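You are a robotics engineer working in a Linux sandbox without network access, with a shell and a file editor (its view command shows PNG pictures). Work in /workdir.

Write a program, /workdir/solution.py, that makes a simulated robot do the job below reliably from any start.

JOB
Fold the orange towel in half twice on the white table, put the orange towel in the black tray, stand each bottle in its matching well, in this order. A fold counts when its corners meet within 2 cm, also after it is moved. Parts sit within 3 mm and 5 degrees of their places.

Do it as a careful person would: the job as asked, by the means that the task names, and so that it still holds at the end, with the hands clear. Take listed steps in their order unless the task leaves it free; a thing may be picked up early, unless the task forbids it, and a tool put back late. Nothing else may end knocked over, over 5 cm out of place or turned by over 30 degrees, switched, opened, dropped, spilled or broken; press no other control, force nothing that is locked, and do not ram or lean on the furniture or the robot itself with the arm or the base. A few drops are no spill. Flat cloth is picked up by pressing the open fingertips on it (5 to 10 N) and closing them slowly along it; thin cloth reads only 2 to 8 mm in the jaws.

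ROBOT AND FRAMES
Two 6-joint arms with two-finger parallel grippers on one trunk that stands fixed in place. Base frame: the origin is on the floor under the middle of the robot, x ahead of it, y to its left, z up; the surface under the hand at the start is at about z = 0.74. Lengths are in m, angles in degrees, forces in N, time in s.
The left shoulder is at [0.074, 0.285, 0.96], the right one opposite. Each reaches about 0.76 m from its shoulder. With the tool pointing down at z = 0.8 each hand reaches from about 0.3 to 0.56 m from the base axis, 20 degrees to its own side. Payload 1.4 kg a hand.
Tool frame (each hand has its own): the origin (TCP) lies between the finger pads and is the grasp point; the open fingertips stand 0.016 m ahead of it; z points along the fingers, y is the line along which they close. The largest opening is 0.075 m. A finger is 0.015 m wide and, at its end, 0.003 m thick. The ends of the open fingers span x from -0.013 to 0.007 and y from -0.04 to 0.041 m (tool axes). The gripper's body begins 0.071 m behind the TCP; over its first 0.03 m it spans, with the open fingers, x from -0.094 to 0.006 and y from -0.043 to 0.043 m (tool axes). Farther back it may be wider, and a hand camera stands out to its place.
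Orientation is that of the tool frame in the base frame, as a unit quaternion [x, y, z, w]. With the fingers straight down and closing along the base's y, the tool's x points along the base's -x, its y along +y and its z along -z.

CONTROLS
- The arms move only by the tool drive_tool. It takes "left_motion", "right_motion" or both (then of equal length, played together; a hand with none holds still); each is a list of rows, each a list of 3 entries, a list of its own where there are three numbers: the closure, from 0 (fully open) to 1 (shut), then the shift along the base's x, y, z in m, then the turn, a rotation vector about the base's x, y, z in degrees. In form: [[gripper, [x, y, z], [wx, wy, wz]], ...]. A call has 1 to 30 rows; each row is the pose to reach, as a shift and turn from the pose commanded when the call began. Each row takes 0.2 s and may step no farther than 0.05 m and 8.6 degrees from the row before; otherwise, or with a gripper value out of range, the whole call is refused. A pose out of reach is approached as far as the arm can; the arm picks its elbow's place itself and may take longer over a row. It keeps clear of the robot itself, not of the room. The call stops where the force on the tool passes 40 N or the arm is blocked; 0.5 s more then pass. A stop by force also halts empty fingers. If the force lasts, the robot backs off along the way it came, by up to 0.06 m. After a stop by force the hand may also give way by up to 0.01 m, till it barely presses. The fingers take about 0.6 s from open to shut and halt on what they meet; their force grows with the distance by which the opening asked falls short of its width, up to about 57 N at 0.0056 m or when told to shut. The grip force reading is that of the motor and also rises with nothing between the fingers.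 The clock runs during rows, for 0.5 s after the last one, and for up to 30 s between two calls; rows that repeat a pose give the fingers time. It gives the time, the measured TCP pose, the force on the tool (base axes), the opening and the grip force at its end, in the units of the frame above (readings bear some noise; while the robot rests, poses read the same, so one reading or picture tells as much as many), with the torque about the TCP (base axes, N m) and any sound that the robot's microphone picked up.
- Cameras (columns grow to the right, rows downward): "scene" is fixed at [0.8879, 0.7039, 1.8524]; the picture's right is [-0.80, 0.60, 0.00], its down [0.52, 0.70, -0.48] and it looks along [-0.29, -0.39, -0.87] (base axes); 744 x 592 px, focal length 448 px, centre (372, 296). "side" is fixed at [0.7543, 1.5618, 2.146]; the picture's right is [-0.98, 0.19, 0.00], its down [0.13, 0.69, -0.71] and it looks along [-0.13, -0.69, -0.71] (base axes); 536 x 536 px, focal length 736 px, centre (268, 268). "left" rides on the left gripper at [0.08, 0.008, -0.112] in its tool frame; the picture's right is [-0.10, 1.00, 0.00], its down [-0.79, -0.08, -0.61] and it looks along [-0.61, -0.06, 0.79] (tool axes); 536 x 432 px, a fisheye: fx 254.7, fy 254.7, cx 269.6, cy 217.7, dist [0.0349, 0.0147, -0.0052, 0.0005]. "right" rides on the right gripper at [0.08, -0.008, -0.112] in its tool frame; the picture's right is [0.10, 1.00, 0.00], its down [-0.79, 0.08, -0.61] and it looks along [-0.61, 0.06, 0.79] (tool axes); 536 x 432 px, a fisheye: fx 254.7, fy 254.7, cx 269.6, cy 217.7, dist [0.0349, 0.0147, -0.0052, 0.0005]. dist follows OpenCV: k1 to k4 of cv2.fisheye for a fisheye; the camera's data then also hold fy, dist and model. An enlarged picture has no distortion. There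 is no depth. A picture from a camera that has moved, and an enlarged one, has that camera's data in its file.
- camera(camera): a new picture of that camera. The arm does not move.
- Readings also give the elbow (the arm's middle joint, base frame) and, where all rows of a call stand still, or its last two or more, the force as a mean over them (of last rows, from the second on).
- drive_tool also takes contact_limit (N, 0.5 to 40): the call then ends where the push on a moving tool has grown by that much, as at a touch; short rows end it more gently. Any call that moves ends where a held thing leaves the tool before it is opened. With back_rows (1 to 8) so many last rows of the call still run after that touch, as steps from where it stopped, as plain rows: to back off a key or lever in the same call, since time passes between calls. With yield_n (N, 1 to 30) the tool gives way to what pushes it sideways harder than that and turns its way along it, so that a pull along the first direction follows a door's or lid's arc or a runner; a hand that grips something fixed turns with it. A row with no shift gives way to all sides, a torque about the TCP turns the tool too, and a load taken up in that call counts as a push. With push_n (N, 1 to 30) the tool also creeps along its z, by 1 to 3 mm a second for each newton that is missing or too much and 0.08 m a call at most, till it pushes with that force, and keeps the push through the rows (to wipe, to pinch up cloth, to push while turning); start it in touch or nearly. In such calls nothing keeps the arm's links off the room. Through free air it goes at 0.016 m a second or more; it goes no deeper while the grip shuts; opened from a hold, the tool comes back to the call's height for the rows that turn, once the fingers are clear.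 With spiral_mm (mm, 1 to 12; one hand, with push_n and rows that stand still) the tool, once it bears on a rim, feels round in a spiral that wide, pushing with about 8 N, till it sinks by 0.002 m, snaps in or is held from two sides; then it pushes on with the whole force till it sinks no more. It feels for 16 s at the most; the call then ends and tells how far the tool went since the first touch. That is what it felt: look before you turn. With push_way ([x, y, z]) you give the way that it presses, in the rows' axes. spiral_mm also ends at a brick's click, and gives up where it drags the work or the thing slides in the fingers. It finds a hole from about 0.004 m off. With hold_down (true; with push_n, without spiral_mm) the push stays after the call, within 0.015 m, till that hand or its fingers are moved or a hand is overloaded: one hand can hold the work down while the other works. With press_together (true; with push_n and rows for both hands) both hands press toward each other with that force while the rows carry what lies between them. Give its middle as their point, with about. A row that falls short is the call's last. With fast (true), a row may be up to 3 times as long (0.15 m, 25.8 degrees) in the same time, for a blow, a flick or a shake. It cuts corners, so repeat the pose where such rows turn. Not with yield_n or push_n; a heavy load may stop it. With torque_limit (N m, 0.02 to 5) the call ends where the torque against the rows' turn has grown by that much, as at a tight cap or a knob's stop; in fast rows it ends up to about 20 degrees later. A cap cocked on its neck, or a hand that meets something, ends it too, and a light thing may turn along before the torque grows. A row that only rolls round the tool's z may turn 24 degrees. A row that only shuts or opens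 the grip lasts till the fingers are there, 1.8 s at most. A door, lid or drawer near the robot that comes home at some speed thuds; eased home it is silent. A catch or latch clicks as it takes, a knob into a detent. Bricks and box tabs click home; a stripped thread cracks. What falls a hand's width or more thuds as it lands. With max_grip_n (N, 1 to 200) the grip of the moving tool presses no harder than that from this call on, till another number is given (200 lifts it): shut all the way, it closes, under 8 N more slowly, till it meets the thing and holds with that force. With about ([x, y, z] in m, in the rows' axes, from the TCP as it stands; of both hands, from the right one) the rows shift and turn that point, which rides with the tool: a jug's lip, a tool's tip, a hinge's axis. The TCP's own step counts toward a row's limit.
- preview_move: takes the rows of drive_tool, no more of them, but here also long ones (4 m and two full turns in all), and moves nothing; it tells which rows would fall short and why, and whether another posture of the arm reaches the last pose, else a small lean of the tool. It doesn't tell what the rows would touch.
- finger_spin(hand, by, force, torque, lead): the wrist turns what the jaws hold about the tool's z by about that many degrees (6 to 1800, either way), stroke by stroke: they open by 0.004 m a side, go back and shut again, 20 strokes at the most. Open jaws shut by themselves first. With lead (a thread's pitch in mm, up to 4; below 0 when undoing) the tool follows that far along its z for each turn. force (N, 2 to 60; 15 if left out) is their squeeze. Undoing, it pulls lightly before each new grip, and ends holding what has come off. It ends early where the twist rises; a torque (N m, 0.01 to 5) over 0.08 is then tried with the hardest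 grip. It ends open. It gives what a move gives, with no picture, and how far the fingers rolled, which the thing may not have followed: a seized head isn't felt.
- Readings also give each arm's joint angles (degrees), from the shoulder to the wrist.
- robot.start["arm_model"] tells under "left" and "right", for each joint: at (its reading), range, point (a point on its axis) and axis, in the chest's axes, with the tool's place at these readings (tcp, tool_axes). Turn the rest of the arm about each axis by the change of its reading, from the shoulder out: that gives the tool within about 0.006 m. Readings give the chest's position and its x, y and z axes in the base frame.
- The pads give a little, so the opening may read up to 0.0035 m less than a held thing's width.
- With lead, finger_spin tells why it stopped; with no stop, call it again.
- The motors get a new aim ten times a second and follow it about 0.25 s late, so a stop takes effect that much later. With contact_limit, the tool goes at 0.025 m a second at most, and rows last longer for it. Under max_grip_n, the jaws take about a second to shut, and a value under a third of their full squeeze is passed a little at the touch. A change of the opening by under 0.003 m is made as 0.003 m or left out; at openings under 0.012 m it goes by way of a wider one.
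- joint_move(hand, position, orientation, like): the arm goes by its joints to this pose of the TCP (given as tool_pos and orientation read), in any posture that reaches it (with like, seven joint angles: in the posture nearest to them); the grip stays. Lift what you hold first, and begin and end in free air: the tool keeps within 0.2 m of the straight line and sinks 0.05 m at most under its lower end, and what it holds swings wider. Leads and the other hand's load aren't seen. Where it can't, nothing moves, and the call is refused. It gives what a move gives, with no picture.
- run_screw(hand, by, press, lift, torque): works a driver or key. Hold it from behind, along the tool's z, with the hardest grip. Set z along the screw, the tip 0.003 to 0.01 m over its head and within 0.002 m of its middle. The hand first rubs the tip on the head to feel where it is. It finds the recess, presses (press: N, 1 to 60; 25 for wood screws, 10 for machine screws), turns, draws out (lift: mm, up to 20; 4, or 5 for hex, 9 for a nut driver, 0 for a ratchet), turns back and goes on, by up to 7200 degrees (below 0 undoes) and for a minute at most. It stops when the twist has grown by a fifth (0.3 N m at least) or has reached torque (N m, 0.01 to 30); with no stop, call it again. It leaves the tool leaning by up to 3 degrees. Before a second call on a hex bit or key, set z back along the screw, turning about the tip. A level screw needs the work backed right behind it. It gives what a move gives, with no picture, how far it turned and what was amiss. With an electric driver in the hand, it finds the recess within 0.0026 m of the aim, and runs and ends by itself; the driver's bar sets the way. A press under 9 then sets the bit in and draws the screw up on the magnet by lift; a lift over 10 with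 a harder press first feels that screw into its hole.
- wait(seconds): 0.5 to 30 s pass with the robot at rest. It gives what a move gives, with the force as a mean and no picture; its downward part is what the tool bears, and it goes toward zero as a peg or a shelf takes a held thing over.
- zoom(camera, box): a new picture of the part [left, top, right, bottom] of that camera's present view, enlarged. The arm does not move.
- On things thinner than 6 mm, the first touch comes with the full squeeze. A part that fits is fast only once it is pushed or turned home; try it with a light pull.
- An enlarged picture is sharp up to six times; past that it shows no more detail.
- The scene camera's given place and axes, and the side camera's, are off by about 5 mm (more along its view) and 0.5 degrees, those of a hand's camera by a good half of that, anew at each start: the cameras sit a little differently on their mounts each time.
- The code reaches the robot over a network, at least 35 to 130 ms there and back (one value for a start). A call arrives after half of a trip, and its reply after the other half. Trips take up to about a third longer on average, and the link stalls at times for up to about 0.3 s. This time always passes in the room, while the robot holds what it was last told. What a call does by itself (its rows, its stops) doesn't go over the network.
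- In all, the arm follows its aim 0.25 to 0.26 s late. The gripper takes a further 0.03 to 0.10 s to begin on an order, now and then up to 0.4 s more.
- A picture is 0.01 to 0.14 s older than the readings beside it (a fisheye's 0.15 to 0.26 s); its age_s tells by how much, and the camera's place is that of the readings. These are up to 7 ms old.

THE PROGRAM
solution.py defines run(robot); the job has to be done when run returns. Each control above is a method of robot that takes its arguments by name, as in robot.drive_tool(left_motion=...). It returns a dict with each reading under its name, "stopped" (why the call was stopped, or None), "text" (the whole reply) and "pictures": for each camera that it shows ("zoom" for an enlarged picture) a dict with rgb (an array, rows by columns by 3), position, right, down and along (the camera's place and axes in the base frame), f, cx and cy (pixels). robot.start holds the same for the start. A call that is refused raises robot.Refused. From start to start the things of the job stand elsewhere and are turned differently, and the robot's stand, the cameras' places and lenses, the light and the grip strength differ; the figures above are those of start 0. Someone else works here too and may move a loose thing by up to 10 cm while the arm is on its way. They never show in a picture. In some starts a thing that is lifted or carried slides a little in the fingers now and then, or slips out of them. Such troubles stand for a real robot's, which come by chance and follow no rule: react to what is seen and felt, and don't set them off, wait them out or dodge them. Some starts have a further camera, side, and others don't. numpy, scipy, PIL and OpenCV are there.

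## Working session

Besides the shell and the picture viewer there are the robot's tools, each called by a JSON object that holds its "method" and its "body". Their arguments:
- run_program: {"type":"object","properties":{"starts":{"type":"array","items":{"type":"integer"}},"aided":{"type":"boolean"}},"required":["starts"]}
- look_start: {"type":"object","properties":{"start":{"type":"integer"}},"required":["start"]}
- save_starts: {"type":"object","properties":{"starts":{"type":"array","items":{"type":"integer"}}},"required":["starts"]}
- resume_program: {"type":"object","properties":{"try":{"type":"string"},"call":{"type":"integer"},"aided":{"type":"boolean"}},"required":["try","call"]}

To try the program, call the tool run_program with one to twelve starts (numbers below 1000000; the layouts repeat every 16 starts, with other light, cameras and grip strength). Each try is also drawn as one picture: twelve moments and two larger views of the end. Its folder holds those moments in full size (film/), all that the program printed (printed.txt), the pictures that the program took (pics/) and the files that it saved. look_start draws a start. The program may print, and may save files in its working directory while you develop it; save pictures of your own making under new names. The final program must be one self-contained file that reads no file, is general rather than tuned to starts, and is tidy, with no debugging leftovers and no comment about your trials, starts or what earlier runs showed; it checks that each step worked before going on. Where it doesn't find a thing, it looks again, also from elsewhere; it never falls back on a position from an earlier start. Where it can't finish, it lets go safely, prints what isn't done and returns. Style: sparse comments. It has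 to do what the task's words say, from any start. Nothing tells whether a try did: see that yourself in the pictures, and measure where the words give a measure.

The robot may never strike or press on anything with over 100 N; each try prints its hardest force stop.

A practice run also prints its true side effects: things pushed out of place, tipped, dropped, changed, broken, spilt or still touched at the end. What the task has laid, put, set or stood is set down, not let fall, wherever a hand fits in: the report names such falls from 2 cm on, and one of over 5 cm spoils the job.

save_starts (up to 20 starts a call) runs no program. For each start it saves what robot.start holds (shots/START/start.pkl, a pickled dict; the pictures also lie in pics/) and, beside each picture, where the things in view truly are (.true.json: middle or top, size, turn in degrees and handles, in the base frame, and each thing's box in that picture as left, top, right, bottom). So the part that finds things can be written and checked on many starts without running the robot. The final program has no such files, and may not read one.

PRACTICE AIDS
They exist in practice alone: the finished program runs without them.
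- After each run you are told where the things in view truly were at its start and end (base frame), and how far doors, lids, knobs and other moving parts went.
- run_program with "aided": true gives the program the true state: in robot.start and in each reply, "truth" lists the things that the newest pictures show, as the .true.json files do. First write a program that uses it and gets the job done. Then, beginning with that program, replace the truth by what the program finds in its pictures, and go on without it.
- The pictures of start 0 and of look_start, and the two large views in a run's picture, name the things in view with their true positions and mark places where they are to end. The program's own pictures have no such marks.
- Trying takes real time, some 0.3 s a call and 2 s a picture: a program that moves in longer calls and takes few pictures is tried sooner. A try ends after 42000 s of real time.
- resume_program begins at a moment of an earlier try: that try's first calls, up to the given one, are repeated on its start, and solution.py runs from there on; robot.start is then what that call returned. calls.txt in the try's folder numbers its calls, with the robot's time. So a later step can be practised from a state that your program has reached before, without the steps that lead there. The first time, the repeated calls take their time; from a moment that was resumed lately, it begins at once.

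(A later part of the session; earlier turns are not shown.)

{"method": "run_program", "body": {"starts": [480,481,482,483,484,485,486,487,488,489,490,491]}}

```text
start 480: the program ran to its end; ended at 648 s after 426 calls; force stops 0; side effects: none; picture: runs/195_start480/film.png
truly, at the start (base frame, m): orange towel middle [0.423, 0.229, 0.76], its own corners [[0.398, 0.278, 0.743], [0.293, 0.218, 0.743], [0.557, 0.095, 0.746], [0.434, 0.325, 0.747]], 35% lying open; white table top [0.55, 0.065, 0.74], turned -90.0 degrees; black tray top [0.37, -0.158, 0.744], turned -90.0 degrees; glaze bottle middle [0.266, -0.332, 0.795], turned 4.0 degrees; polish bottle middle [0.383, -0.345, 0.795], turned -53.0 degrees; sealant bottle middle [0.661, -0.224, 0.79], turned -32.0 degrees; compound bottle middle [0.274, -0.435, 0.79], turned 103.0 degrees; wax bottle middle [0.682, -0.352, 0.785], turned -171.0 degrees; black tray middle [0.37, -0.125, 0.755], turned -90.0 degrees
truly, at the end (base frame, m): orange towel middle [0.368, -0.16, 0.757], its own corners [[0.288, -0.072, 0.761], [0.286, -0.074, 0.753], [0.285, -0.072, 0.747], [0.284, -0.085, 0.772]], 25% lying open; white table top [0.55, 0.065, 0.74], turned -90.0 degrees; black tray top [0.37, -0.158, 0.744], turned -90.0 degrees; glaze bottle middle [0.479, -0.006, 0.799], turned 106.0 degrees; polish bottle middle [0.424, -0.006, 0.799], turned -3.0 degrees; sealant bottle middle [0.372, -0.005, 0.794], turned -1.0 degrees; compound bottle middle [0.317, -0.006, 0.794], turned 155.0 degrees; wax bottle middle [0.264, -0.004, 0.789], turned -91.0 degrees; black tray middle [0.37, -0.125, 0.755], turned -90.0 degrees
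Done.

start 481: the program ran to its end; ended at 715 s after 496 calls; force stops 0; side effects: none; picture: runs/195_start481/film.png
truly, at the start (base frame, m): orange towel middle [0.506, 0.284, 0.761], its own corners [[0.497, 0.341, 0.743], [0.38, 0.297, 0.743], [0.609, 0.182, 0.745], [0.541, 0.387, 0.744]], 31% lying open; white table top [0.6, 0.065, 0.74], turned -90.0 degrees; black tray top [0.42, -0.158, 0.744], turned -90.0 degrees; glaze bottle middle [0.331, -0.355, 0.795], turned 174.0 degrees; polish bottle middle [0.449, -0.423, 0.795], turned 26.0 degrees; sealant bottle middle [0.375, -0.418, 0.79], turned -113.0 degrees; compound bottle middle [0.449, -0.331, 0.79], turned 153.0 degrees; wax bottle middle [0.698, -0.322, 0.785], turned 121.0 degrees; black tray middle [0.42, -0.125, 0.755], turned -90.0 degrees
truly, at the end (base frame, m): orange towel middle [0.426, -0.151, 0.756], its own corners [[0.358, -0.053, 0.759], [0.354, -0.053, 0.754], [0.354, -0.054, 0.748], [0.357, -0.066, 0.772]], 25% lying open; white table top [0.6, 0.065, 0.74], turned -90.0 degrees; black tray top [0.42, -0.158, 0.744], turned -90.0 degrees; glaze bottle middle [0.528, -0.006, 0.799], turned -117.0 degrees; polish bottle middle [0.474, -0.006, 0.799], turned 56.0 degrees; sealant bottle middle [0.419, -0.006, 0.794], turned -93.0 degrees; compound bottle middle [0.365, -0.005, 0.794], turned 153.0 degrees; wax bottle middle [0.313, -0.006, 0.789], turned 174.0 degrees; black tray middle [0.42, -0.125, 0.755], turned -90.0 degrees
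Done.

start 482: the program ran to its end; ended at 956 s after 650 calls; force stops 0; side effects: none; picture: runs/195_start482/film.png
truly, at the start (base frame, m): orange towel middle [0.401, 0.299, 0.761], its own corners [[0.381, 0.376, 0.743], [0.305, 0.28, 0.743], [0.555, 0.202, 0.746], [0.42, 0.399, 0.753]], 31% lying open; white table top [0.5, 0.165, 0.74], turned -90.0 degrees; black tray top [0.32, -0.058, 0.744], turned -90.0 degrees; glaze bottle middle [0.23, -0.24, 0.795], turned -153.0 degrees; polish bottle middle [0.319, -0.304, 0.795], turned 35.0 degrees; sealant bottle middle [0.592, -0.2, 0.79], turned -62.0 degrees; compound bottle middle [0.459, -0.337, 0.79], turned 74.0 degrees; wax bottle middle [0.611, -0.043, 0.785], turned -3.0 degrees; black tray middle [0.32, -0.025, 0.755], turned -90.0 degrees
truly, at the end (base frame, m): orange towel middle [0.318, -0.06, 0.757], its own corners [[0.248, 0.039, 0.761], [0.246, 0.034, 0.755], [0.243, 0.033, 0.75], [0.243, 0.029, 0.769]], 26% lying open; white table top [0.5, 0.165, 0.74], turned -90.0 degrees; black tray top [0.32, -0.058, 0.744], turned -90.0 degrees; glaze bottle middle [0.427, 0.094, 0.799], turned -12.0 degrees; polish bottle middle [0.373, 0.094, 0.799], turned 15.0 degrees; sealant bottle middle [0.32, 0.095, 0.794], turned -43.0 degrees; compound bottle middle [0.266, 0.094, 0.794], turned 125.0 degrees; wax bottle middle [0.213, 0.095, 0.789], turned -134.0 degrees; timing belt middle [0.38, -0.685, 0.751], turned 0.0 degrees; brown kit box lid flap middle [0.335, -0.791, 0.741], turned to 0.0 degrees (shut 90.0, open 0.0)
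truly, parts that move: brown kit box lid flap turns from 90 (shut) to 0 (open) degrees: 0 at the start, 0 to 0 on the way, 0 at the end
Done.

start 483: the program ran to its end; ended at 675 s after 439 calls; force stops 0; side effects: none; picture: runs/195_start483/film.png
truly, at the start (base frame, m): orange towel middle [0.486, 0.254, 0.76], its own corners [[0.396, 0.308, 0.743], [0.38, 0.19, 0.743], [0.67, 0.215, 0.745], [0.472, 0.356, 0.745]], 33% lying open; white table top [0.6, 0.065, 0.74], turned -90.0 degrees; black tray top [0.42, -0.158, 0.744], turned -90.0 degrees; glaze bottle middle [0.506, -0.456, 0.795], turned -60.0 degrees; polish bottle middle [0.4, -0.483, 0.795], turned 138.0 degrees; sealant bottle middle [0.682, -0.286, 0.79], turned 160.0 degrees; compound bottle middle [0.368, -0.352, 0.79], turned 158.0 degrees; wax bottle middle [0.59, -0.333, 0.785], turned 37.0 degrees; black tray middle [0.42, -0.125, 0.755], turned -90.0 degrees
truly, at the end (base frame, m): orange towel middle [0.421, -0.146, 0.756], its own corners [[0.341, -0.054, 0.762], [0.351, -0.049, 0.756], [0.346, -0.052, 0.752], [0.342, -0.067, 0.769]], 26% lying open; white table top [0.6, 0.065, 0.74], turned -90.0 degrees; black tray top [0.421, -0.157, 0.744], turned -90.0 degrees; glaze bottle middle [0.529, -0.004, 0.799], turned -12.0 degrees; polish bottle middle [0.476, -0.005, 0.799], turned 178.0 degrees; sealant bottle middle [0.42, -0.005, 0.794], turned 160.0 degrees; compound bottle middle [0.367, -0.005, 0.794], turned 148.0 degrees; wax bottle middle [0.315, -0.004, 0.789], turned 87.0 degrees; black tray middle [0.421, -0.124, 0.755], turned -90.0 degrees
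truly, parts that move: brown kit box lid flap turns from 90 (shut) to 0 (open) degrees: 0 at the start, 0 to 0 on the way, 0 at the end
Done.

start 484: the program ran to its end; ended at 964 s after 657 calls; force stops 0; side effects: none; picture: runs/195_start484/film.png
truly, at the start (base frame, m): orange towel middle [0.543, 0.241, 0.76], its own corners [[0.516, 0.29, 0.743], [0.416, 0.228, 0.743], [0.679, 0.142, 0.745], [0.58, 0.362, 0.744]], 34% lying open; white table top [0.65, 0.015, 0.74], turned -90.0 degrees; black tray top [0.47, -0.208, 0.744], turned -90.0 degrees; glaze bottle middle [0.37, -0.38, 0.795], turned -150.0 degrees; polish bottle middle [0.534, -0.501, 0.795], turned -34.0 degrees; sealant bottle middle [0.709, -0.353, 0.79], turned -66.0 degrees; compound bottle middle [0.383, -0.514, 0.79], turned -171.0 degrees; wax bottle middle [0.491, -0.424, 0.785], turned 53.0 degrees; black tray middle [0.47, -0.175, 0.755], turned -90.0 degrees; timing belt middle [0.53, -0.835, 0.751], turned 0.0 degrees
truly, at the end (base frame, m): orange towel middle [0.483, -0.209, 0.756], its own corners [[0.408, -0.115, 0.763], [0.404, -0.116, 0.753], [0.404, -0.116, 0.747], [0.408, -0.125, 0.771]], 26% lying open; white table top [0.65, 0.015, 0.74], turned -90.0 degrees; black tray top [0.472, -0.21, 0.744], turned -90.0 degrees; glaze bottle middle [0.581, -0.058, 0.799], turned -113.0 degrees; polish bottle middle [0.526, -0.059, 0.799], turned -13.0 degrees; sealant bottle middle [0.472, -0.058, 0.794], turned -65.0 degrees; compound bottle middle [0.419, -0.058, 0.794], turned -131.0 degrees; wax bottle middle [0.365, -0.058, 0.789], turned 84.0 degrees; black tray middle [0.472, -0.177, 0.755], turned -90.0 degrees
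truly, parts that move: brown kit box lid flap turns from 90 (shut) to 0 (open) degrees: 0 at the start, 0 to 0 on the way, 0 at the end
Done.

start 485: the program ran to its end; ended at 638 s after 416 calls; force stops 0; side effects: none; picture: runs/195_start485/film.png
truly, at the start (base frame, m): orange towel middle [0.368, 0.237, 0.761], its own corners [[0.336, 0.307, 0.743], [0.251, 0.215, 0.743], [0.524, 0.147, 0.746], [0.394, 0.35, 0.746]], 30% lying open; white table top [0.5, 0.015, 0.74], turned -90.0 degrees; black tray top [0.32, -0.208, 0.744], turned -90.0 degrees; glaze bottle middle [0.296, -0.411, 0.795], turned -22.0 degrees; polish bottle middle [0.202, -0.495, 0.795], turned -43.0 degrees; sealant bottle middle [0.614, -0.326, 0.79], turned 104.0 degrees; compound bottle middle [0.535, -0.356, 0.79], turned 24.0 degrees; wax bottle middle [0.464, -0.414, 0.785], turned -93.0 degrees; black tray middle [0.32, -0.175, 0.755], turned -90.0 degrees
truly, at the end (base frame, m): orange towel middle [0.318, -0.194, 0.756], its own corners [[0.238, -0.101, 0.758], [0.24, -0.101, 0.753], [0.242, -0.102, 0.747], [0.238, -0.114, 0.77]], 26% lying open; white table top [0.5, 0.015, 0.74], turned -90.0 degrees; black tray top [0.32, -0.208, 0.744], turned -90.0 degrees; glaze bottle middle [0.427, -0.056, 0.799], turned -31.0 degrees; polish bottle middle [0.374, -0.057, 0.799], turned 96.0 degrees; sealant bottle middle [0.32, -0.055, 0.794], turned 144.0 degrees; compound bottle middle [0.266, -0.056, 0.794], turned 134.0 degrees; wax bottle middle [0.212, -0.057, 0.789], turned 28.0 degrees; black tray middle [0.32, -0.175, 0.755], turned -90.0 degrees
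Done.

start 486: the program ran to its end; ended at 637 s after 433 calls; force stops 0; side effects: none; picture: runs/195_start486/film.png
truly, at the start (base frame, m): orange towel middle [0.469, 0.289, 0.76], its own corners [[0.447, 0.352, 0.743], [0.341, 0.279, 0.743], [0.599, 0.153, 0.746], [0.488, 0.399, 0.746]], 35% lying open; white table top [0.6, 0.065, 0.74], turned -90.0 degrees; black tray top [0.42, -0.158, 0.744], turned -90.0 degrees; glaze bottle middle [0.252, -0.382, 0.795], turned -143.0 degrees; polish bottle middle [0.349, -0.343, 0.795], turned -166.0 degrees; sealant bottle middle [0.665, -0.273, 0.79], turned 138.0 degrees; compound bottle middle [0.419, -0.407, 0.79], turned -111.0 degrees; wax bottle middle [0.562, -0.37, 0.785], turned 127.0 degrees; black tray middle [0.42, -0.125, 0.755], turned -90.0 degrees
truly, at the end (base frame, m): orange towel middle [0.437, -0.152, 0.756], its own corners [[0.372, -0.048, 0.757], [0.365, -0.056, 0.753], [0.363, -0.057, 0.747], [0.376, -0.06, 0.772]], 26% lying open; white table top [0.6, 0.065, 0.74], turned -90.0 degrees; black tray top [0.42, -0.158, 0.744], turned -90.0 degrees; glaze bottle middle [0.529, -0.005, 0.799], turned 167.0 degrees; polish bottle middle [0.474, -0.006, 0.799], turned -156.0 degrees; sealant bottle middle [0.42, -0.005, 0.794], turned 148.0 degrees; compound bottle middle [0.366, -0.006, 0.794], turned -91.0 degrees; wax bottle middle [0.313, -0.006, 0.789], turned 27.0 degrees; black tray middle [0.42, -0.125, 0.755], turned -90.0 degrees
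Done.

start 487: the program ran to its end; ended at 700 s after 454 calls; force stops 0; side effects: none; picture: runs/195_start487/film.png
truly, at the start (base frame, m): orange towel middle [0.398, 0.407, 0.759], its own corners [[0.324, 0.462, 0.743], [0.294, 0.348, 0.743], [0.573, 0.357, 0.745], [0.408, 0.523, 0.743]], 31% lying open; white table top [0.55, 0.115, 0.74], turned -90.0 degrees; black tray top [0.37, -0.108, 0.744], turned -90.0 degrees; glaze bottle middle [0.327, -0.305, 0.795], turned 20.0 degrees; polish bottle middle [0.395, -0.37, 0.795], turned 10.0 degrees; sealant bottle middle [0.257, -0.414, 0.79], turned 83.0 degrees; compound bottle middle [0.481, -0.403, 0.79], turned 16.0 degrees; wax bottle middle [0.638, -0.307, 0.785], turned 86.0 degrees; black tray middle [0.37, -0.075, 0.755], turned -90.0 degrees; timing belt middle [0.43, -0.735, 0.751], turned 0.0 degrees
truly, at the end (base frame, m): orange towel middle [0.373, -0.105, 0.757], its own corners [[0.302, -0.009, 0.758], [0.296, -0.015, 0.755], [0.293, -0.017, 0.749], [0.301, -0.019, 0.771]], 26% lying open; white table top [0.55, 0.115, 0.74], turned -90.0 degrees; black tray top [0.37, -0.108, 0.744], turned -90.0 degrees; glaze bottle middle [0.479, 0.044, 0.799], turned 102.0 degrees; polish bottle middle [0.424, 0.043, 0.799], turned 20.0 degrees; sealant bottle middle [0.37, 0.044, 0.794], turned 167.0 degrees; compound bottle middle [0.316, 0.043, 0.794], turned 36.0 degrees; wax bottle middle [0.264, 0.045, 0.789], turned 163.0 degrees; timing belt middle [0.43, -0.735, 0.751], turned 0.0 degrees; black tray middle [0.37, -0.075, 0.755], turned -90.0 degrees
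truly, parts that move: brown kit box lid flap turns from 90 (shut) to 0 (open) degrees: 0 at the start, 0 to 0 on the way, 0 at the end
Done.

start 488: the program ran to its end; ended at 639 s after 429 calls; force stops 0; side effects: none; picture: runs/195_start488/film.png
truly, at the start (base frame, m): orange towel middle [0.514, 0.331, 0.757], its own corners [[0.42, 0.381, 0.743], [0.425, 0.267, 0.743], [0.696, 0.282, 0.746], [0.507, 0.446, 0.744]], 37% lying open; white table top [0.6, 0.165, 0.74], turned -90.0 degrees; black tray top [0.42, -0.058, 0.744], turned -90.0 degrees; glaze bottle middle [0.317, -0.303, 0.795], turned -42.0 degrees; polish bottle middle [0.559, -0.305, 0.795], turned 73.0 degrees; sealant bottle middle [0.497, -0.231, 0.79], turned 166.0 degrees; compound bottle middle [0.666, -0.306, 0.79], turned -68.0 degrees; wax bottle middle [0.35, -0.231, 0.785], turned 157.0 degrees; black tray middle [0.42, -0.025, 0.755], turned -90.0 degrees; timing belt middle [0.48, -0.685, 0.751], turned 0.0 degrees; brown kit box lid flap middle [0.435, -0.791, 0.741], turned to 0.0 degrees (shut 90.0, open 0.0)
truly, at the end (base frame, m): orange towel middle [0.422, -0.059, 0.757], its own corners [[0.351, 0.037, 0.761], [0.347, 0.036, 0.756], [0.348, 0.033, 0.75], [0.346, 0.024, 0.77]], 25% lying open; white table top [0.6, 0.165, 0.74], turned -90.0 degrees; black tray top [0.42, -0.058, 0.744], turned -90.0 degrees; glaze bottle middle [0.529, 0.096, 0.799], turned -61.0 degrees; polish bottle middle [0.475, 0.096, 0.799], turned 84.0 degrees; sealant bottle middle [0.421, 0.095, 0.794], turned 156.0 degrees; compound bottle middle [0.366, 0.096, 0.794], turned -48.0 degrees; wax bottle middle [0.312, 0.094, 0.789], turned 147.0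 degrees; timing belt middle [0.48, -0.685, 0.751], turned 0.0 degrees
truly, parts that move: brown kit box lid flap turns from 90 (shut) to 0 (open) degrees: 0 at the start, 0 to 0 on the way, 0 at the end
Done.

start 489: the program ran to its end; ended at 764 s after 524 calls; force stops 0; side effects: none; picture: runs/195_start489/film.png
truly, at the start (base frame, m): orange towel middle [0.547, 0.208, 0.759], its own corners [[0.536, 0.275, 0.744], [0.444, 0.197, 0.743], [0.683, 0.078, 0.745], [0.569, 0.313, 0.745]], 33% lying open; white table top [0.65, 0.015, 0.74], turned -90.0 degrees; black tray top [0.47, -0.208, 0.744], turned -90.0 degrees; glaze bottle middle [0.366, -0.401, 0.795], turned -32.0 degrees; polish bottle middle [0.578, -0.475, 0.795], turned -21.0 degrees; sealant bottle middle [0.5, -0.46, 0.79], turned -180.0 degrees; compound bottle middle [0.461, -0.383, 0.79], turned -35.0 degrees; wax bottle middle [0.689, -0.463, 0.785], turned 178.0 degrees; black tray middle [0.47, -0.175, 0.755], turned -90.0 degrees
truly, at the end (base frame, m): orange towel middle [0.464, -0.197, 0.756], its own corners [[0.375, -0.112, 0.758], [0.375, -0.113, 0.753], [0.371, -0.127, 0.748], [0.378, -0.12, 0.769]], 27% lying open; white table top [0.65, 0.015, 0.74], turned -90.0 degrees; black tray top [0.47, -0.208, 0.744], turned -90.0 degrees; glaze bottle middle [0.579, -0.056, 0.799], turned 18.0 degrees; polish bottle middle [0.525, -0.056, 0.799], turned -30.0 degrees; sealant bottle middle [0.47, -0.056, 0.794], turned -160.0 degrees; compound bottle middle [0.416, -0.056, 0.794], turned -24.0 degrees; wax bottle middle [0.363, -0.055, 0.789], turned -151.0 degrees; black tray middle [0.47, -0.175, 0.755], turned -90.0 degrees
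Done.

start 490: the program ran to its end; ended at 885 s after 613 calls; force stops 0; side effects: none; picture: runs/195_start490/film.png
truly, at the start (base frame, m): orange towel middle [0.391, 0.441, 0.758], its own corners [[0.297, 0.494, 0.743], [0.282, 0.376, 0.743], [0.572, 0.387, 0.745], [0.384, 0.566, 0.743]], 36% lying open; white table top [0.5, 0.165, 0.74], turned -90.0 degrees; black tray top [0.32, -0.058, 0.744], turned -90.0 degrees; glaze bottle middle [0.537, -0.105, 0.795], turned 32.0 degrees; polish bottle middle [0.228, -0.286, 0.795], turned -157.0 degrees; sealant bottle middle [0.314, -0.278, 0.79], turned -179.0 degrees; compound bottle middle [0.374, -0.335, 0.79], turned 69.0 degrees; wax bottle middle [0.691, -0.154, 0.785], turned -141.0 degrees; black tray middle [0.32, -0.025, 0.755], turned -90.0 degrees
truly, at the end (base frame, m): orange towel middle [0.324, -0.063, 0.756], its own corners [[0.252, 0.03, 0.76], [0.255, 0.033, 0.755], [0.248, 0.033, 0.751], [0.243, 0.02, 0.766]], 26% lying open; white table top [0.5, 0.165, 0.74], turned -90.0 degrees; black tray top [0.32, -0.058, 0.744], turned -90.0 degrees; glaze bottle middle [0.429, 0.096, 0.799], turned 65.0 degrees; polish bottle middle [0.375, 0.096, 0.799], turned 8.0 degrees; sealant bottle middle [0.321, 0.094, 0.794], turned -179.0 degrees; compound bottle middle [0.265, 0.094, 0.794], turned 58.0 degrees; wax bottle middle [0.213, 0.094, 0.789], turned 13.0 degrees; timing belt middle [0.38, -0.685, 0.751], turned 0.0 degrees
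Done.

start 491: the program ran to its end; ended at 1039 s after 698 calls; force stops 0; side effects: pk compound on the floor; picture: runs/195_start491/film.png
truly, at the start (base frame, m): orange towel middle [0.482, 0.33, 0.759], its own corners [[0.441, 0.406, 0.744], [0.368, 0.296, 0.743], [0.646, 0.242, 0.745], [0.479, 0.433, 0.747]], 32% lying open; white table top [0.65, 0.115, 0.74], turned -90.0 degrees; black tray top [0.47, -0.108, 0.744], turned -90.0 degrees; glaze bottle middle [0.496, -0.403, 0.795], turned -163.0 degrees; polish bottle middle [0.49, -0.294, 0.795], turned -110.0 degrees; sealant bottle middle [0.338, -0.301, 0.79], turned 148.0 degrees; compound bottle middle [0.413, -0.314, 0.79], turned 54.0 degrees; wax bottle middle [0.42, -0.432, 0.785], turned 91.0 degrees; black tray middle [0.47, -0.075, 0.755], turned -90.0 degrees; timing belt middle [0.53, -0.735, 0.751], turned 0.0 degrees
truly, at the end (base frame, m): orange towel middle [0.476, -0.113, 0.756], its own corners [[0.408, -0.014, 0.756], [0.405, -0.018, 0.752], [0.399, -0.022, 0.748], [0.403, -0.027, 0.769]], 26% lying open; white table top [0.65, 0.115, 0.74], turned -90.0 degrees; black tray top [0.47, -0.108, 0.744], turned -90.0 degrees; glaze bottle middle [0.579, 0.045, 0.799], turned 165.0 degrees; polish bottle middle [0.525, 0.044, 0.799], turned -50.0 degrees; sealant bottle middle [0.471, 0.044, 0.794], turned 138.0 degrees; compound bottle middle [-0.017, -0.698, 0.02], turned -87.0 degrees; wax bottle middle [0.363, 0.044, 0.789], turned 161.0 degrees
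truly, parts that move: brown kit box lid flap turns from 90 (shut) to 0 (open) degrees: 0 at the start, 0 to 0 on the way, 0 at the end
Not done: stand the yellow bottle in its well
```

View /workdir/runs/195_start491/film.png

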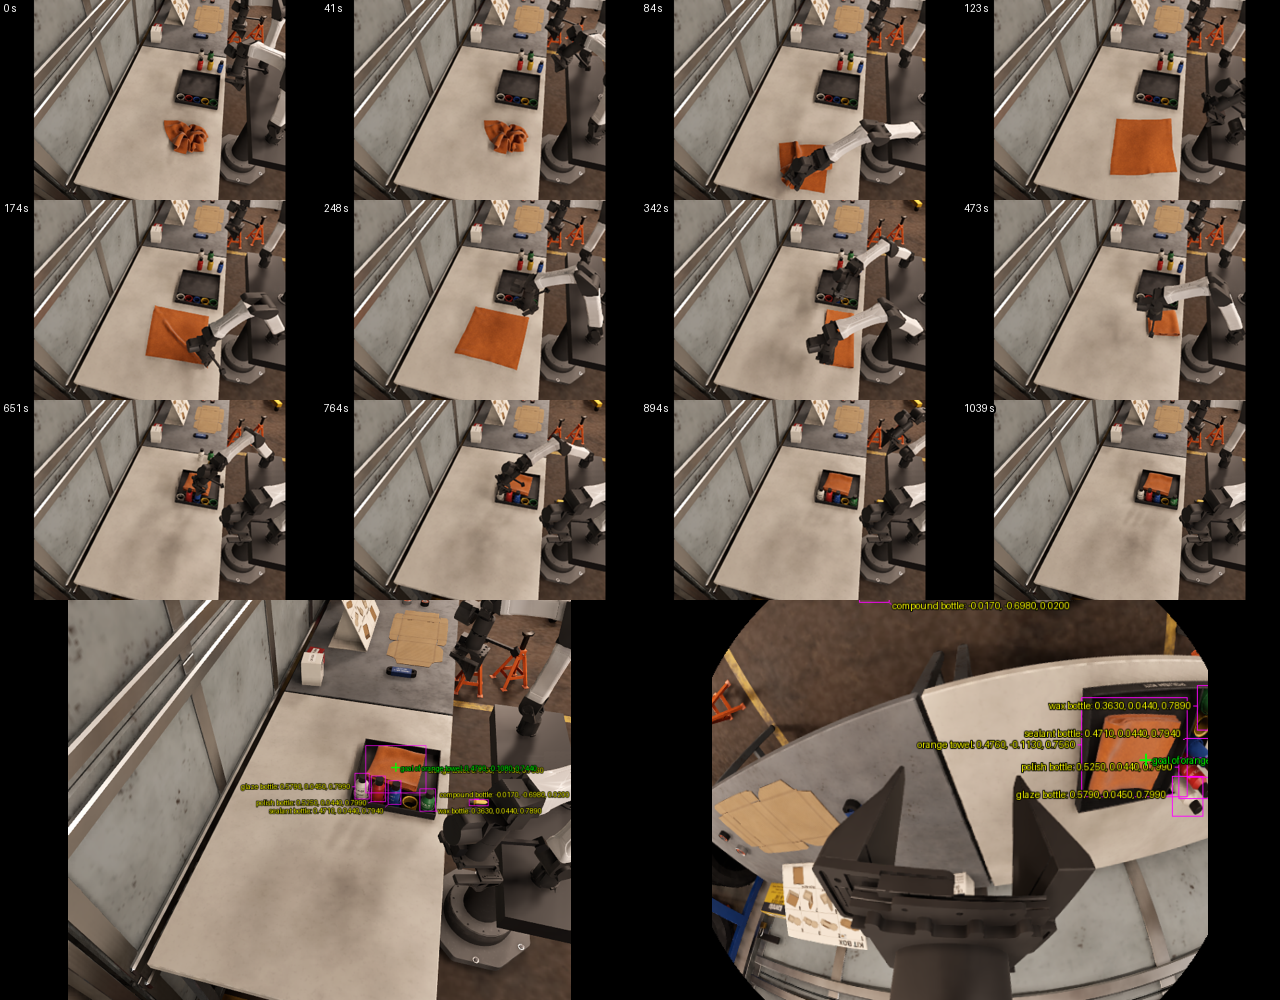

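```bash
cd /workdir && cat src/g_bottles.py
```

```text
TILTS = np.arange(-180, 180, 5)
YAWS = np.arange(0, 360, 10)
HOLDS = np.array([[tool_rot(yaw, tilt) for yaw in YAWS] for tilt in TILTS])
LYING = at(way(np.arange(0, 360, 15)), 0)
ROOMY, TIGHT = 0.016, 0.003
PLAY = 0.009

Grasp = namedtuple('Grasp', 'room height hold')


def hand_points(width):
    """Points on the fingers, the gripper's body and the camera, in the tool's frame."""
    points = [[x, side * (width / 2 + y), 0.016 - 0.087 * t] for t in np.linspace(0, 1, 9) for side in (-1, 1)
              for x in np.linspace(0.007, -0.009 - 0.07 * t, 2 + round(6 * t)) for y in (0, 0.004 + 0.016 * t)]
    points += itertools.product(np.linspace(-0.094, 0.006, 6), np.linspace(-0.05, 0.05, 6), [-0.071])
    points += itertools.product((-0.1, -0.05, 0.0), (-0.05, 0, 0.05), (-0.11, -0.16))
    points += itertools.product((0.06, 0.08, 0.1), (-0.028, -0.008, 0.012), (-0.096, -0.13))
    return np.array(points + [[0.03, 0, -0.12]])


class Stand:
    """All the ways in which the hand can hold a bottle at one place: below the shoulder or, far off, by the cap."""

    def __init__(self, job, bottle, flattest=180):
        arm, self.bottle, self.gaps = job.arm, bottle, {}
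        body = max(0.053, bottle.height - 0.045)
        self.heights = np.where((TILTS > 62) & bottle.upright, bottle.height - CAP_HEIGHT / 2, body)
        rots, places = bottle.frame @ HOLDS, bottle.grip(self.heights[:, None, None]) + np.zeros((len(YAWS), 3))
        out = way(arm.radial(bottle.foot))
        reach = np.full(rots.shape[:2], -99.0)
        for i, j in np.argwhere((rots[..., 2, 2] < -0.15) & (np.abs(rots[..., 2, 1]) < 0.3) & (np.abs(TILTS) <= flattest)[:, None]):
            reach[i, j] = min(arm.margin(places[i, j] + UP * rise, rots[i, j]) for rise in (0, 0.055))
        self.able = reach > min(8, reach.max() - 12)
        rots, places = rots[self.able], places[self.able]
        self.points = places[:, None] + hand_points(2 * (bottle.radius + PLAY)) @ rots.swapaxes(-1, -2)
        eyes = places + UP * 0.03 + rots @ CAMERA
        self.sight = np.linspace(eyes, bottle.foot + UP * 0.025 + 0.02 * at(unit(eyes - bottle.foot), 0), 14, axis=1)
        self.free = np.min([job.floor_gap(self.points).min(-1) + 0.006, plate_gap(self.points).min(-1) - 0.01,
                            0.008 + plate_gap(self.sight).min(-1), (reach[self.able] - 8).clip(0) / 700], 0).clip(max=ROOMY)
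        self.strain = 0.001 * (np.linalg.norm(rots[:, :2, 2] - 0.25 * out, axis=1) + 0.5 * (1 + unit(rots[:, :2, 0]) @ out)) + 0.02 * np.abs(rots[:, 2, 1])

    def rooms(self, others):
        for other in others:
            if other not in self.gaps:
                self.gaps[other] = np.minimum(other.gap(self.points).min(-1), 0.01 + 0.4 * other.gap(self.sight).min(-1).clip(0))
        rooms = np.full(self.able.shape, -1.0)
        rooms[self.able] = np.min([self.free] + [self.gaps[other] for other in others], 0) - self.strain
        return rooms

    def grasp(self, others, tilt=None):
        rooms = self.rooms(others)
        i = rooms.max(1).argmax() if tilt is None else tilt
        return Grasp(rooms[i].max(), self.heights[i], self.bottle.frame @ HOLDS[i, rooms[i].argmax()])


def transfer(start, goal, others):
    """The room and the best two grasps, of one tilt to the bottle, that take it from one stand to another."""
    rooms = [stand.rooms(others).max(1) for stand in (start, goal)]
    tilt = (np.minimum(*rooms) + 0.1 * sum(rooms) - (start.heights != goal.heights)).argmax()
    return min(room[tilt] for room in rooms), start.grasp(others, tilt), goal.grasp(others, tilt)


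class BottleJob:
    """Stands each bottle in the well of its colour, with the right arm."""

    def __init__(self, rig, tray, table):
        self.rig, self.arm, self.table, self.tray, self.near = rig, rig.right, table, tray, tray
        self.bottles, self.seated, self.held, self.surveys, self.tried = {}, set(), None, 0, []

    def home(self, colour):
        return Bottle(colour, self.near.well(colour) - UP * WELL_DEPTH)

    def others(self, colour):
        return [self.home(name) if name in self.seated else bottle for name, bottle in self.bottles.items() if name != colour]

    def floor_gap(self, points):
        """Height of points over the table, the tray and the towel in it."""
        local = (at(points, 0) - self.tray.middle) @ self.tray.rot[:, :2]
        tray, towel = self.tray.gap(points), (np.abs(local - [0, BAY]) - 0.1).max(-1)
        height = points[..., 2] - TABLE
        return np.min([height, np.maximum(tray, height - RIM), np.maximum(towel, height - self.pile)], 0)

    @property
    def pile(self):
        """How high the towel stands; a bottle that has fallen on it shows how low it is there."""
        return min([0.05] + [b.point(b.height / 2)[2] - b.radius - TABLE for name, b in self.bottles.items()
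                             if name not in self.seated and self.tray.gap(b.foot) < 0])

    def screen(self, view, colour):
        """Hides what stands in front of a bottle or, while it is not yet found, might be taken for it."""
        view = view.anew()
        for other in self.others(colour):
            if colour not in self.bottles or dist(other.foot, view.pos) < dist(self.bottles[colour].foot, view.pos):
                view.hide(other.hull(view), 0.004)
        return view

    def spot(self, view, colour, places, axes=(UP,), expected=False):
        """The bottle of this colour at one of these places, and how well it fits the picture."""
        view, best = self.screen(view, colour), (0.6 if expected else 0.85 if colour == 'white' else 0.75, None)
        for score, bottle in itertools.islice(Bottle(colour).search(view, places, axes), 5):
            if score < 0.9 or best[0] > 0.93:
                break
            loose = not bottle.upright or self.tray.gap(bottle.foot) < 0
            found = [bottle.refine(view, spread, lean * (8 if loose else 1)) for spread, lean in ((0.008, 0.02), (0.003, 0.01))][-1]
            LOG('spot', colour, bottle.upright, score, found, bottle.shows(view), bottle)
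            best = max(best, (found - 0.5 * ramp(bottle.shows(view), 0.7, 0.25) - 0.04 * loose, bottle), key=lambda fit: fit[0])
        return best

    def stock(self, view, tray):
        """The bottles that the picture shows in the wells of this tray."""
        self.near, self.seated, self.bottles = tray, set(), {}
        for colour in sorted(SIZES, key=lambda name: dist(tray.well(name), view.pos)):
            bottle, screened = self.home(colour), self.screen(view, colour)
            found = bottle.refine(screened, 0.003, 0.02, WELL_DEPTH)
            LOG('inspect', colour, found, bottle.shows(screened, WELL_DEPTH), 1000 * (bottle.foot - self.home(colour).foot))
            if found > 0.78 and bottle.shows(screened, WELL_DEPTH) > 0.55 and dist(bottle.foot, self.home(colour).foot) < 0.01:
                self.seated.add(colour)
                self.bottles[colour] = bottle
        return self.bottles

    def inspect(self):
        """Looks at the tray anew and notes which bottles stand in their wells; as they hide part of it, its last place is tried too."""
        view, known = self.arm.overlook(self.tray.outline), copy.copy(self.tray)
        known.shift_to(view, 0.02, [self.home(name) for name in self.seated])
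        known.refine(view, known.sides(view), 0.004, 0.02)
        seen = Tray.find(view, known.colours)
        tray, self.bottles = max(((tray, self.stock(view, tray)) for tray in (seen, known) if tray), key=lambda pair: len(pair[1]))
        self.seated = set(self.bottles)
        self.near = self.tray = tray.levelled() if seen or self.seated else find_tray(self.arm, self.tray)

    def survey(self):
        """Looks over the table till it has seen all the bottles, standing or lying."""
        self.inspect()
        places = at(lattice(self.table.low - 0.015, self.table.high - [0, 0.28], 0.008), TABLE).reshape(-1, 3)
        places[self.tray.gap(places) < 0, 2] += 0.022
        shifts = [[0.02, -0.27], [0.25, -0.2], [0, -0.03], [-0.06, -0.3], [0.27, 0.03], [0.15, -0.32], [0.05, 0.25], [0.3, 0.25]]
        for shift in shifts[self.surveys % 2:] + shifts[:self.surveys % 2]:
            missing = [colour for colour in SIZES if colour not in self.bottles]
            if not missing:
                break
            middle = self.tray.middle[:2] + shift
            view = self.arm.overlook(at(middle + box_rim(np.array([0.16, 0.14]), 2), TABLE + 0.05))
            around = places[np.linalg.norm(places[:, :2] - middle, axis=1) < 0.4]
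            for colour in missing:
                view.hide(self.tray.circle(self.tray.colours.index(colour), WELL_PITCH / 2, 0, np.arange(0, 360, 30)), 0.002)
                fit = self.spot(view, colour, around)
                if fit[0] < 0.93:
                    fit = max(fit, self.spot(view, colour, around[::2], LYING), key=lambda fit: fit[0])
                if fit[1]:
                    self.bottles[colour] = fit[1].settled(self.tray.gap(fit[1].foot) < 0.05)
        self.surveys += 1

    def plan(self):
        """The bottle to move next, its two grasps and where it goes; the order is the one that leaves most room."""
        todo = [colour for colour in self.bottles if colour not in self.seated]
        starts = {colour: Stand(self, self.bottles[colour]) for colour in todo}
        goals = {colour: Stand(self, self.home(colour), 45) for colour in todo}
        standing = [b for b in self.others(None) if b.colour in self.seated]

        @functools.cache
        def best(left):
            options = [(0.0, None)] if not left else []
            for colour in sorted(left):
                others = standing + [(starts if name in left else goals)[name].bottle for name in todo if name != colour]
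                direct = transfer(starts[colour], goals[colour], others)[0]
                relayed = min(starts[colour].grasp(others).room, goals[colour].grasp(others).room) - 0.005
                cost = (ROOMY - max(direct, relayed)) ** 2 + 0.001 * len(left) * max(0, self.tried.count(colour) - 2)
                options.append((cost + best(left - {colour})[0], (colour, direct >= relayed)))
            return min(options, key=lambda option: option[0])

        colour, direct = best(frozenset(todo))[1]
        others, self.tried = self.others(colour), self.tried + [colour]
        goal = goals[colour] if direct else self.layby(starts[colour], goals[colour], others)
        room, pick, place = transfer(starts[colour], goal, others)
        if room < -0.005:
            raise Setback(f'there is no room to move the {colour} bottle')
        return colour, pick, place, goal.bottle, direct

    def free_places(self, colour, near, out, count):
        """Free places on the table about so far from the shoulder, the nearest first."""
        places = at(lattice(self.tray.middle[:2] - [0.2, 0.4], self.tray.middle[:2] + [0.4, 0.4], 0.03), TABLE).reshape(-1, 3)
        gap = np.min([self.tray.gap(places), places[:, 0] - 0.2] + [other.gap(places) for other in self.others(colour)], 0)
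        off = np.abs(np.linalg.norm(places[:, :2] - self.arm.kin.base, axis=1) - out)
        score = np.minimum(gap, 0.1) - 0.3 * off - 0.05 * np.linalg.norm(places - near, axis=1) + self.table.holds(places, 0.07)
        return places[np.argsort(-score)[:count]]

    def layby(self, start, goal, others):
        """A place to put a bottle down and take it anew, where one grasp can't bring it to its well."""
        bottle = start.bottle
        places = np.concatenate([self.free_places(bottle.colour, bottle.foot, out, 2) for out in (0.36, 0.45, 0.53)])
        stands = [Stand(self, Bottle(bottle.colour, place)) for place in places]
        room, stand = max(((min(transfer(start, s, others)[0], transfer(s, goal, others)[0] + 0.004), s) for s in stands), key=lambda r: r[0])
        if room > TIGHT or bottle.upright:
            return stand
        axes = [at(way(self.arm.radial(places[2]) + off), 0) for off in (135, 180, 225)]
        stands = [Stand(self, Bottle(bottle.colour, place + UP * bottle.radius - axis * bottle.height / 2, axis))
                  for place in places[:4] for axis in axes]
        return max(stands, key=lambda s: min(transfer(start, s, others)[0], transfer(s, stand, others)[0] + 0.004))

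    def pick(self, colour, grasp):
        """Looks for a bottle from close by, straddles it and grips it."""
        arm, bottle = self.arm, self.bottles[colour]
        hover = max(bottle.point(bottle.height)[2] - bottle.grip(grasp.height)[2], bottle.radius) + 0.035
        above = bottle.grip(grasp.height) + UP * hover - 0.04 * at(grasp.hold[:, 2], 0)
        arm.travel(*arm.eased(above, grasp.hold, 8, np.zeros(3)), 2 * (bottle.radius + PLAY))
        view = arm.look()
        for other in [bottle] + [b for b in self.others(colour) if b.colour not in self.seated and dist(b.foot, bottle.foot) < 0.12]:
            under = other.point(other.height / 2 * (not other.upright)) - UP * other.radius * (not other.upright)
            seen = self.spot(view, other.colour, under + at(lattice((-0.035, -0.035), (0.036, 0.036), 0.005), 0), [other.axis], True)[1]
            if other is bottle and (seen is None or seen.axis @ bottle.axis < 0.97):
                raise Setback(f'the {colour} bottle is not where it was')
            self.bottles[other.colour] = seen or other
        LOG('hover', colour, 1000 * (self.bottles[colour].foot - bottle.foot), self.bottles[colour].axis, 1000 * (arm.aim - arm.pos))
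        rot = swing(bottle.axis, self.bottles[colour].settled(True).axis) @ grasp.hold
        bottle = self.bottles[colour]
        if min([1] + [o.gap(bottle.grip(grasp.height) + hand_points(arm.width) @ rot.T).min() for o in self.others(colour)]) < min(grasp.room - 0.008, 0):
            raise Setback(f'another bottle is in the way of the {colour} one')
        arm.nudge(bottle.grip(grasp.height) - arm.pos, rot @ arm.aim_rot.T, hover)
        for attempt in range(3):
            found = bottle.refine(self.screen(arm.look().anew(True), colour), 0.005, 0.01 if bottle.upright else 0.04)
            miss = bottle.grip(grasp.height) - arm.pos
            LOG('straddle', found, 1000 * miss, bottle.axis)
            if found < 0.55:
                raise Setback(f'the {colour} bottle is not between the fingers')
            if attempt == 2 or np.linalg.norm(miss[:2]) < 0.0025 and abs(miss[2]) < 0.004:
                break
            arm.nudge(miss)
        self.held = Bottle(colour, (bottle.foot - arm.pos) @ arm.rot * [1, 0, 1], unit(bottle.axis @ arm.rot * [1, 0, 1]))
        del self.bottles[colour]
        arm.open(0.0, max_grip_n=30)
        self.check()

    def check(self):
        if self.arm.width < 0.018 or 'left the tool' in str(self.rig.last['stopped']):
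            colour, self.held = self.held.colour, None
            raise Setback(f'the {colour} bottle left the fingers')

    def in_hand(self):
        return Bottle(self.held.colour, self.arm.pos + self.arm.rot @ self.held.foot, self.arm.rot @ self.held.axis)

    def regard(self, view, doubt=0.7):
        """Measures anew how the bottle sits in the fingers, where it may have slid."""
        view, bottle = view.anew(True), self.in_hand()
        for other in self.others(bottle.colour):
            if dist(other.foot, view.pos) < dist(bottle.foot, view.pos):
                view.hide(other.hull(view), 0.01)
        found = bottle.refine_held(view, self.arm.pos, self.arm.rot, 1.3)
        if found < doubt:
            slid = self.in_hand()
            better = [slid.refine_held(view, self.arm.pos, self.arm.rot, slack) for slack in (8, 4, 1.5)][-1]
            found, bottle = max((found + 0.06, bottle), (better, slid), key=lambda fit: fit[0])
        foot, axis = (bottle.foot - self.arm.pos) @ self.arm.rot, bottle.axis @ self.arm.rot
        LOG('regard', found, 1000 * (foot - self.held.foot), np.degrees(axis - self.held.axis))
        self.held = Bottle(bottle.colour, foot, axis)

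    def holding(self, foot, rot, axis=UP):
        """The pose, turned about like rot, that holds the bottle along an axis with its foot here."""
        rot = swing(rot @ self.held.axis, axis) @ rot
        return foot - rot @ self.held.foot, rot

    def carry(self, end):
        """Takes the bottle to a pose of the hand, no higher over the table than the things on the way ask for."""
        arm, held, others = self.arm, self.held, self.others(self.held.colour)
        upright = self.in_hand().upright and (end[1] @ held.axis)[2] > 0.9
        rim = np.array([np.cross(held.axis, [0, 1, 0]), [0, 1, 0]]) * held.radius
        body = np.concatenate([held.point(z) + way(np.arange(0, 360, 30)) @ rim for z in (0, 0.035, 0.07)] + [[held.point(held.height)]])
        hull, lifts = np.concatenate([body, hand_points(arm.width)]), np.arange(0, 0.14, 0.02)
        joints = [arm.kin.angles(*pose)[0] for pose in ((arm.aim, arm.aim_rot), end)]

        def route(via):
            stops = np.array([arm.aim[:2], via, end[0][:2]])
            run = np.cumsum([0, dist(stops[0], via), dist(via, stops[2]) + 1e-6])
            shares = np.linspace(0, 1, 3 + int(max(run[-1] / 0.02, angle(arm.aim_rot, end[1]) / 6)))
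            rots = [arm.kin.pose(joints[0] + (joints[1] - joints[0]) * t)[1] for t in shares]
            rots = np.array([self.holding(UP, rot)[1] for rot in rots] if upright else rots)
            places = at(np.stack([np.interp(shares * run[-1], run, c) for c in stops.T], -1), 0)
            points = places[:, None] + hull @ rots.swapaxes(-1, -2)
            ground = TABLE + 0.018 + (self.pile + 0.015) * ramp(self.tray.gap(points), 0.06, 0.02)
            places[:, 2] = (ground - points[..., 2]).max(1)
            tried = points + UP * (places[:, 2:, None] + lifts[:, None, None, None])
            blocked = np.min([np.ones(tried.shape[:2])] + [other.gap(tried).min(-1) for other in others], 0)
            need = (blocked < np.minimum(0.013, blocked[0, [0, -1]].min() - 0.001).clip(0.004)).sum(0).clip(max=len(lifts) - 1)
            need = np.max([np.pad(need, 1)[k:k + len(need)] for k in range(3)], 0)
            places[:, 2] += lifts[need]
            return run[-1] + 3 * lifts[need].sum() + plate_gap(points + UP * places[:, 2:, None]).clip(max=0).sum() * -9, list(zip(places, rots))

        vias = [p[:2] + far * way(out) for p in (arm.aim, end[0]) for far in (0.06, 0.12) for out in range(0, 360, 45)]
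        vias = [via for via in vias if self.table.holds(via, 0.03) and via[0] > 0.22 and 0.25 < dist(via, arm.kin.base) < 0.6]
        poses = min(map(route, vias + [(arm.aim + end[0])[:2] / 2]), key=lambda r: r[0])[1]
        LOG('route', len(poses), max(pos[2] for pos, _ in poses) - arm.aim[2])
        poses = [arm.eased(*pose, 5, np.zeros(3)) for pose in [(at(arm.aim, max(poses[0][0][2], arm.aim[2])), arm.aim_rot)] + poses[1:]]
        arrived = arm.follow(poses + [end], 0.025)
        self.check()
        if not arrived:
            raise Setback('the arm was stopped')

    def landmarks(self, view):
        """The lines of the tray and those of the bottles in its wells, as far as they are in sight."""
        view, lines = view.anew(), []
        for bottle in sorted(self.others(self.held.colour), key=lambda bottle: dist(bottle.foot, view.pos)):
            if bottle.colour in self.seated:
                lines += view.uncovered(bottle.outline(view, bottle.foot, self.near.rot[:, 2], WELL_DEPTH))
            view.hide(bottle.hull(view), 0.006)
        return view.uncovered(self.near.rings() + self.near.sides(view)), lines

    def sight(self, reach=0.0):
        """Finds the held bottle and its well in one picture; gives the step from its foot to the well's mouth."""
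        colour, tray, view = self.held.colour, self.near, self.arm.look()
        self.regard(view, 0.9 if reach else 0.7)
        view.hide(self.in_hand().hull(view), 0.006)
        if reach:
            tray.shift_to(view, reach, [self.home(name) for name in self.seated])
        rough = tray.refine(view, sum(self.landmarks(view), []), 0.004, 0.01)
        lines, bottles = self.landmarks(view)
        found = tray.refine(view, lines + bottles * (sum(len(points) for points, _ in lines) < 70), 0.002, 0.01)
        step = tray.well(colour) - self.in_hand().foot
        LOG('sight', (rough, found, sum(len(points) for points, _ in lines)), 1000 * step, np.degrees(tray.rot[:2, 2] - self.in_hand().axis[:2]), self.tray.colours.index(colour), colour)
        if max(rough, found) < 0.5:
            raise Setback('the wells are not where they were')
        return step

    def lower(self, most):
        """Lowers the bottle in short steps, by no more than this, till something bears it; tells how far it went."""
        arm, start, bears, slow = self.arm, self.arm.pos, self.arm.force[2], False
        for _ in range(12):
            before = arm.pos
            arm.shift(np.clip(0.5 * at(start - before, 0), -0.001, 0.001) * (start[2] - before[2] < 0.012) - UP * 0.007, 0.004)
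            LOG('lower', 1000 * (arm.pos - start), arm.force)
            self.check()
            push, again, slow = arm.force[2] - bears, slow, before[2] - arm.pos[2] < 0.003
            if start[2] - arm.pos[2] > most or push > 6 or slow and (again or push > 2.5):
                break
        return start[2] - arm.pos[2]

    def insert(self, rot):
        """Brings the bottle over its well by sight and lowers it in."""
        arm, colour = self.arm, self.held.colour
        self.near = copy.copy(self.tray)
        self.carry(self.holding(self.near.well(colour) + [0, -0.035, 0.052], rot))
        for aside in np.outer((0, 0, 0.003, -0.003, 0), unit(at(-rot[:, 0], 0))):
            self.sight(0.03)
            pos, turned = self.holding(self.near.well(colour) + UP * 0.014, arm.rot)
            arm.nudge(pos - arm.pos, turned @ arm.rot.T)
            step = self.sight() + aside
            for _ in range(3):
                if np.linalg.norm(step[:2]) > 0.0015:
                    arm.nudge(at(step, step[2] + 0.014 - np.clip(step[2] + 0.014, -0.006, 0.004)))
                    step = self.sight() + aside
            hover = arm.aim
            sunk = self.lower(WELL_DEPTH - step[2]) + step[2]
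            LOG('sunk', sunk)
            if sunk > 0.015:
                return
            arm.follow([(hover + [0, y, 0.026], arm.aim_rot) for y in (0, -0.035)], 0.01)
            self.check()
        raise Setback(f'the {colour} bottle would not go into its well')

    def set_down(self, goal, rot):
        arm = self.arm
        self.carry(self.holding(goal.foot + UP * 0.02, rot, goal.axis))
        self.regard(arm.look(), 0.9)
        pos, turned = self.holding(goal.foot + UP * 0.015, arm.rot, goal.axis)
        arm.nudge(pos - arm.pos, turned @ arm.rot.T, 0.01)
        self.lower(0.035)

    def release(self):
        arm, self.held = self.arm, None
        arm.open(max(arm.width + 2 * PLAY, 0.055), max_grip_n=200)
        arm.follow([arm.eased(arm.aim + UP * rise, arm.aim_rot, 8, np.zeros(3)) for rise in (0.02, 0.04, 0.06, 0.085)], 0.02)

    def move_next(self):
        colour, pick, place, goal, direct = self.plan()
        LOG('plan', colour, direct, pick.room, place.room, [(heading(-g.hold[:, 0]), math.degrees(math.acos(-g.hold[2, 2]))) for g in (pick, place)], goal.foot, goal.axis)
        self.pick(colour, pick)
        if direct:
            self.insert(place.hold)
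            self.seated.add(colour)
        else:
            self.set_down(goal, place.hold)
        self.bottles[colour], self.near = goal, self.tray
        self.release()

    def put_aside(self):
        """Frees the hand after a setback, setting down what it still holds."""
        self.near = self.tray
        for out in (0.45, 0.4, 0.5):
            if self.held:
                bottle = self.in_hand()
                axis = UP if bottle.upright else unit(at(bottle.axis, 0))
                place = self.free_places(bottle.colour, bottle.foot, out, 1)[0]
                rot = turn(UP, (self.arm.radial(place) - self.arm.radial(bottle.foot)) * bottle.upright) @ self.arm.rot
                with contextlib.suppress(Setback):
                    self.set_down(Bottle(bottle.colour, place + UP * bottle.radius * (not bottle.upright), axis), rot)
                    break
        self.release()

    def stand_all(self):
        """Gives the colours of the bottles that are not in their wells at the end."""
        for _ in range(8):
            try:
                self.survey()
                if len(self.seated) == len(SIZES):
                    break
                for _ in range(12):
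                    if len(self.seated) < len(self.bottles):
                        self.move_next()
            except Setback as setback:
                LOG('setback', setback)
                self.put_aside()
        return [colour for colour in SIZES if colour not in self.seated]
```

```bash
cd /workdir/runs/195_start491 && ls | head; ls pics | wc -l; head -c 600 calls.txt; echo; grep -n -i "thud\|left the\|sound\|stop" calls.txt | cut -c1-260 | head -20; ls pics | sed -n '1,6p'
```

```text
calls.txt
film
film.png
pics
printed.txt
solution.py
352
1 2.4 s drive_tool
2 5.0 s drive_tool
3 6.1 s wait
4 6.2 s camera
5 8.4 s drive_tool
6 9.5 s wait
7 9.7 s camera
8 12.9 s drive_tool
9 14.0 s wait
10 14.1 s camera
11 16.3 s drive_tool
12 17.4 s wait
13 17.5 s camera
14 20.1 s drive_tool
15 21.2 s wait
16 21.3 s camera
17 23.6 s drive_tool
18 24.9 s wait
19 25.0 s camera
20 28.4 s drive_tool
21 32.7 s drive_tool
22 33.9 s wait
23 34.0 s camera
24 37.7 s drive_tool
25 38.8 s wait
26 38.9 s camera
27 41.2 s drive_tool
28 42.3 s wait
29 42.4 s camera
30 45.0 s drive_tool
31 46.1 s wait
32 46.2 s camera
33 49.5 s drive_tool
34 50.6 s wait
35 50.7 
000_left.json
000_left.png
000_right.json
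000_right.png
000_scene.json
000_scene.png
```

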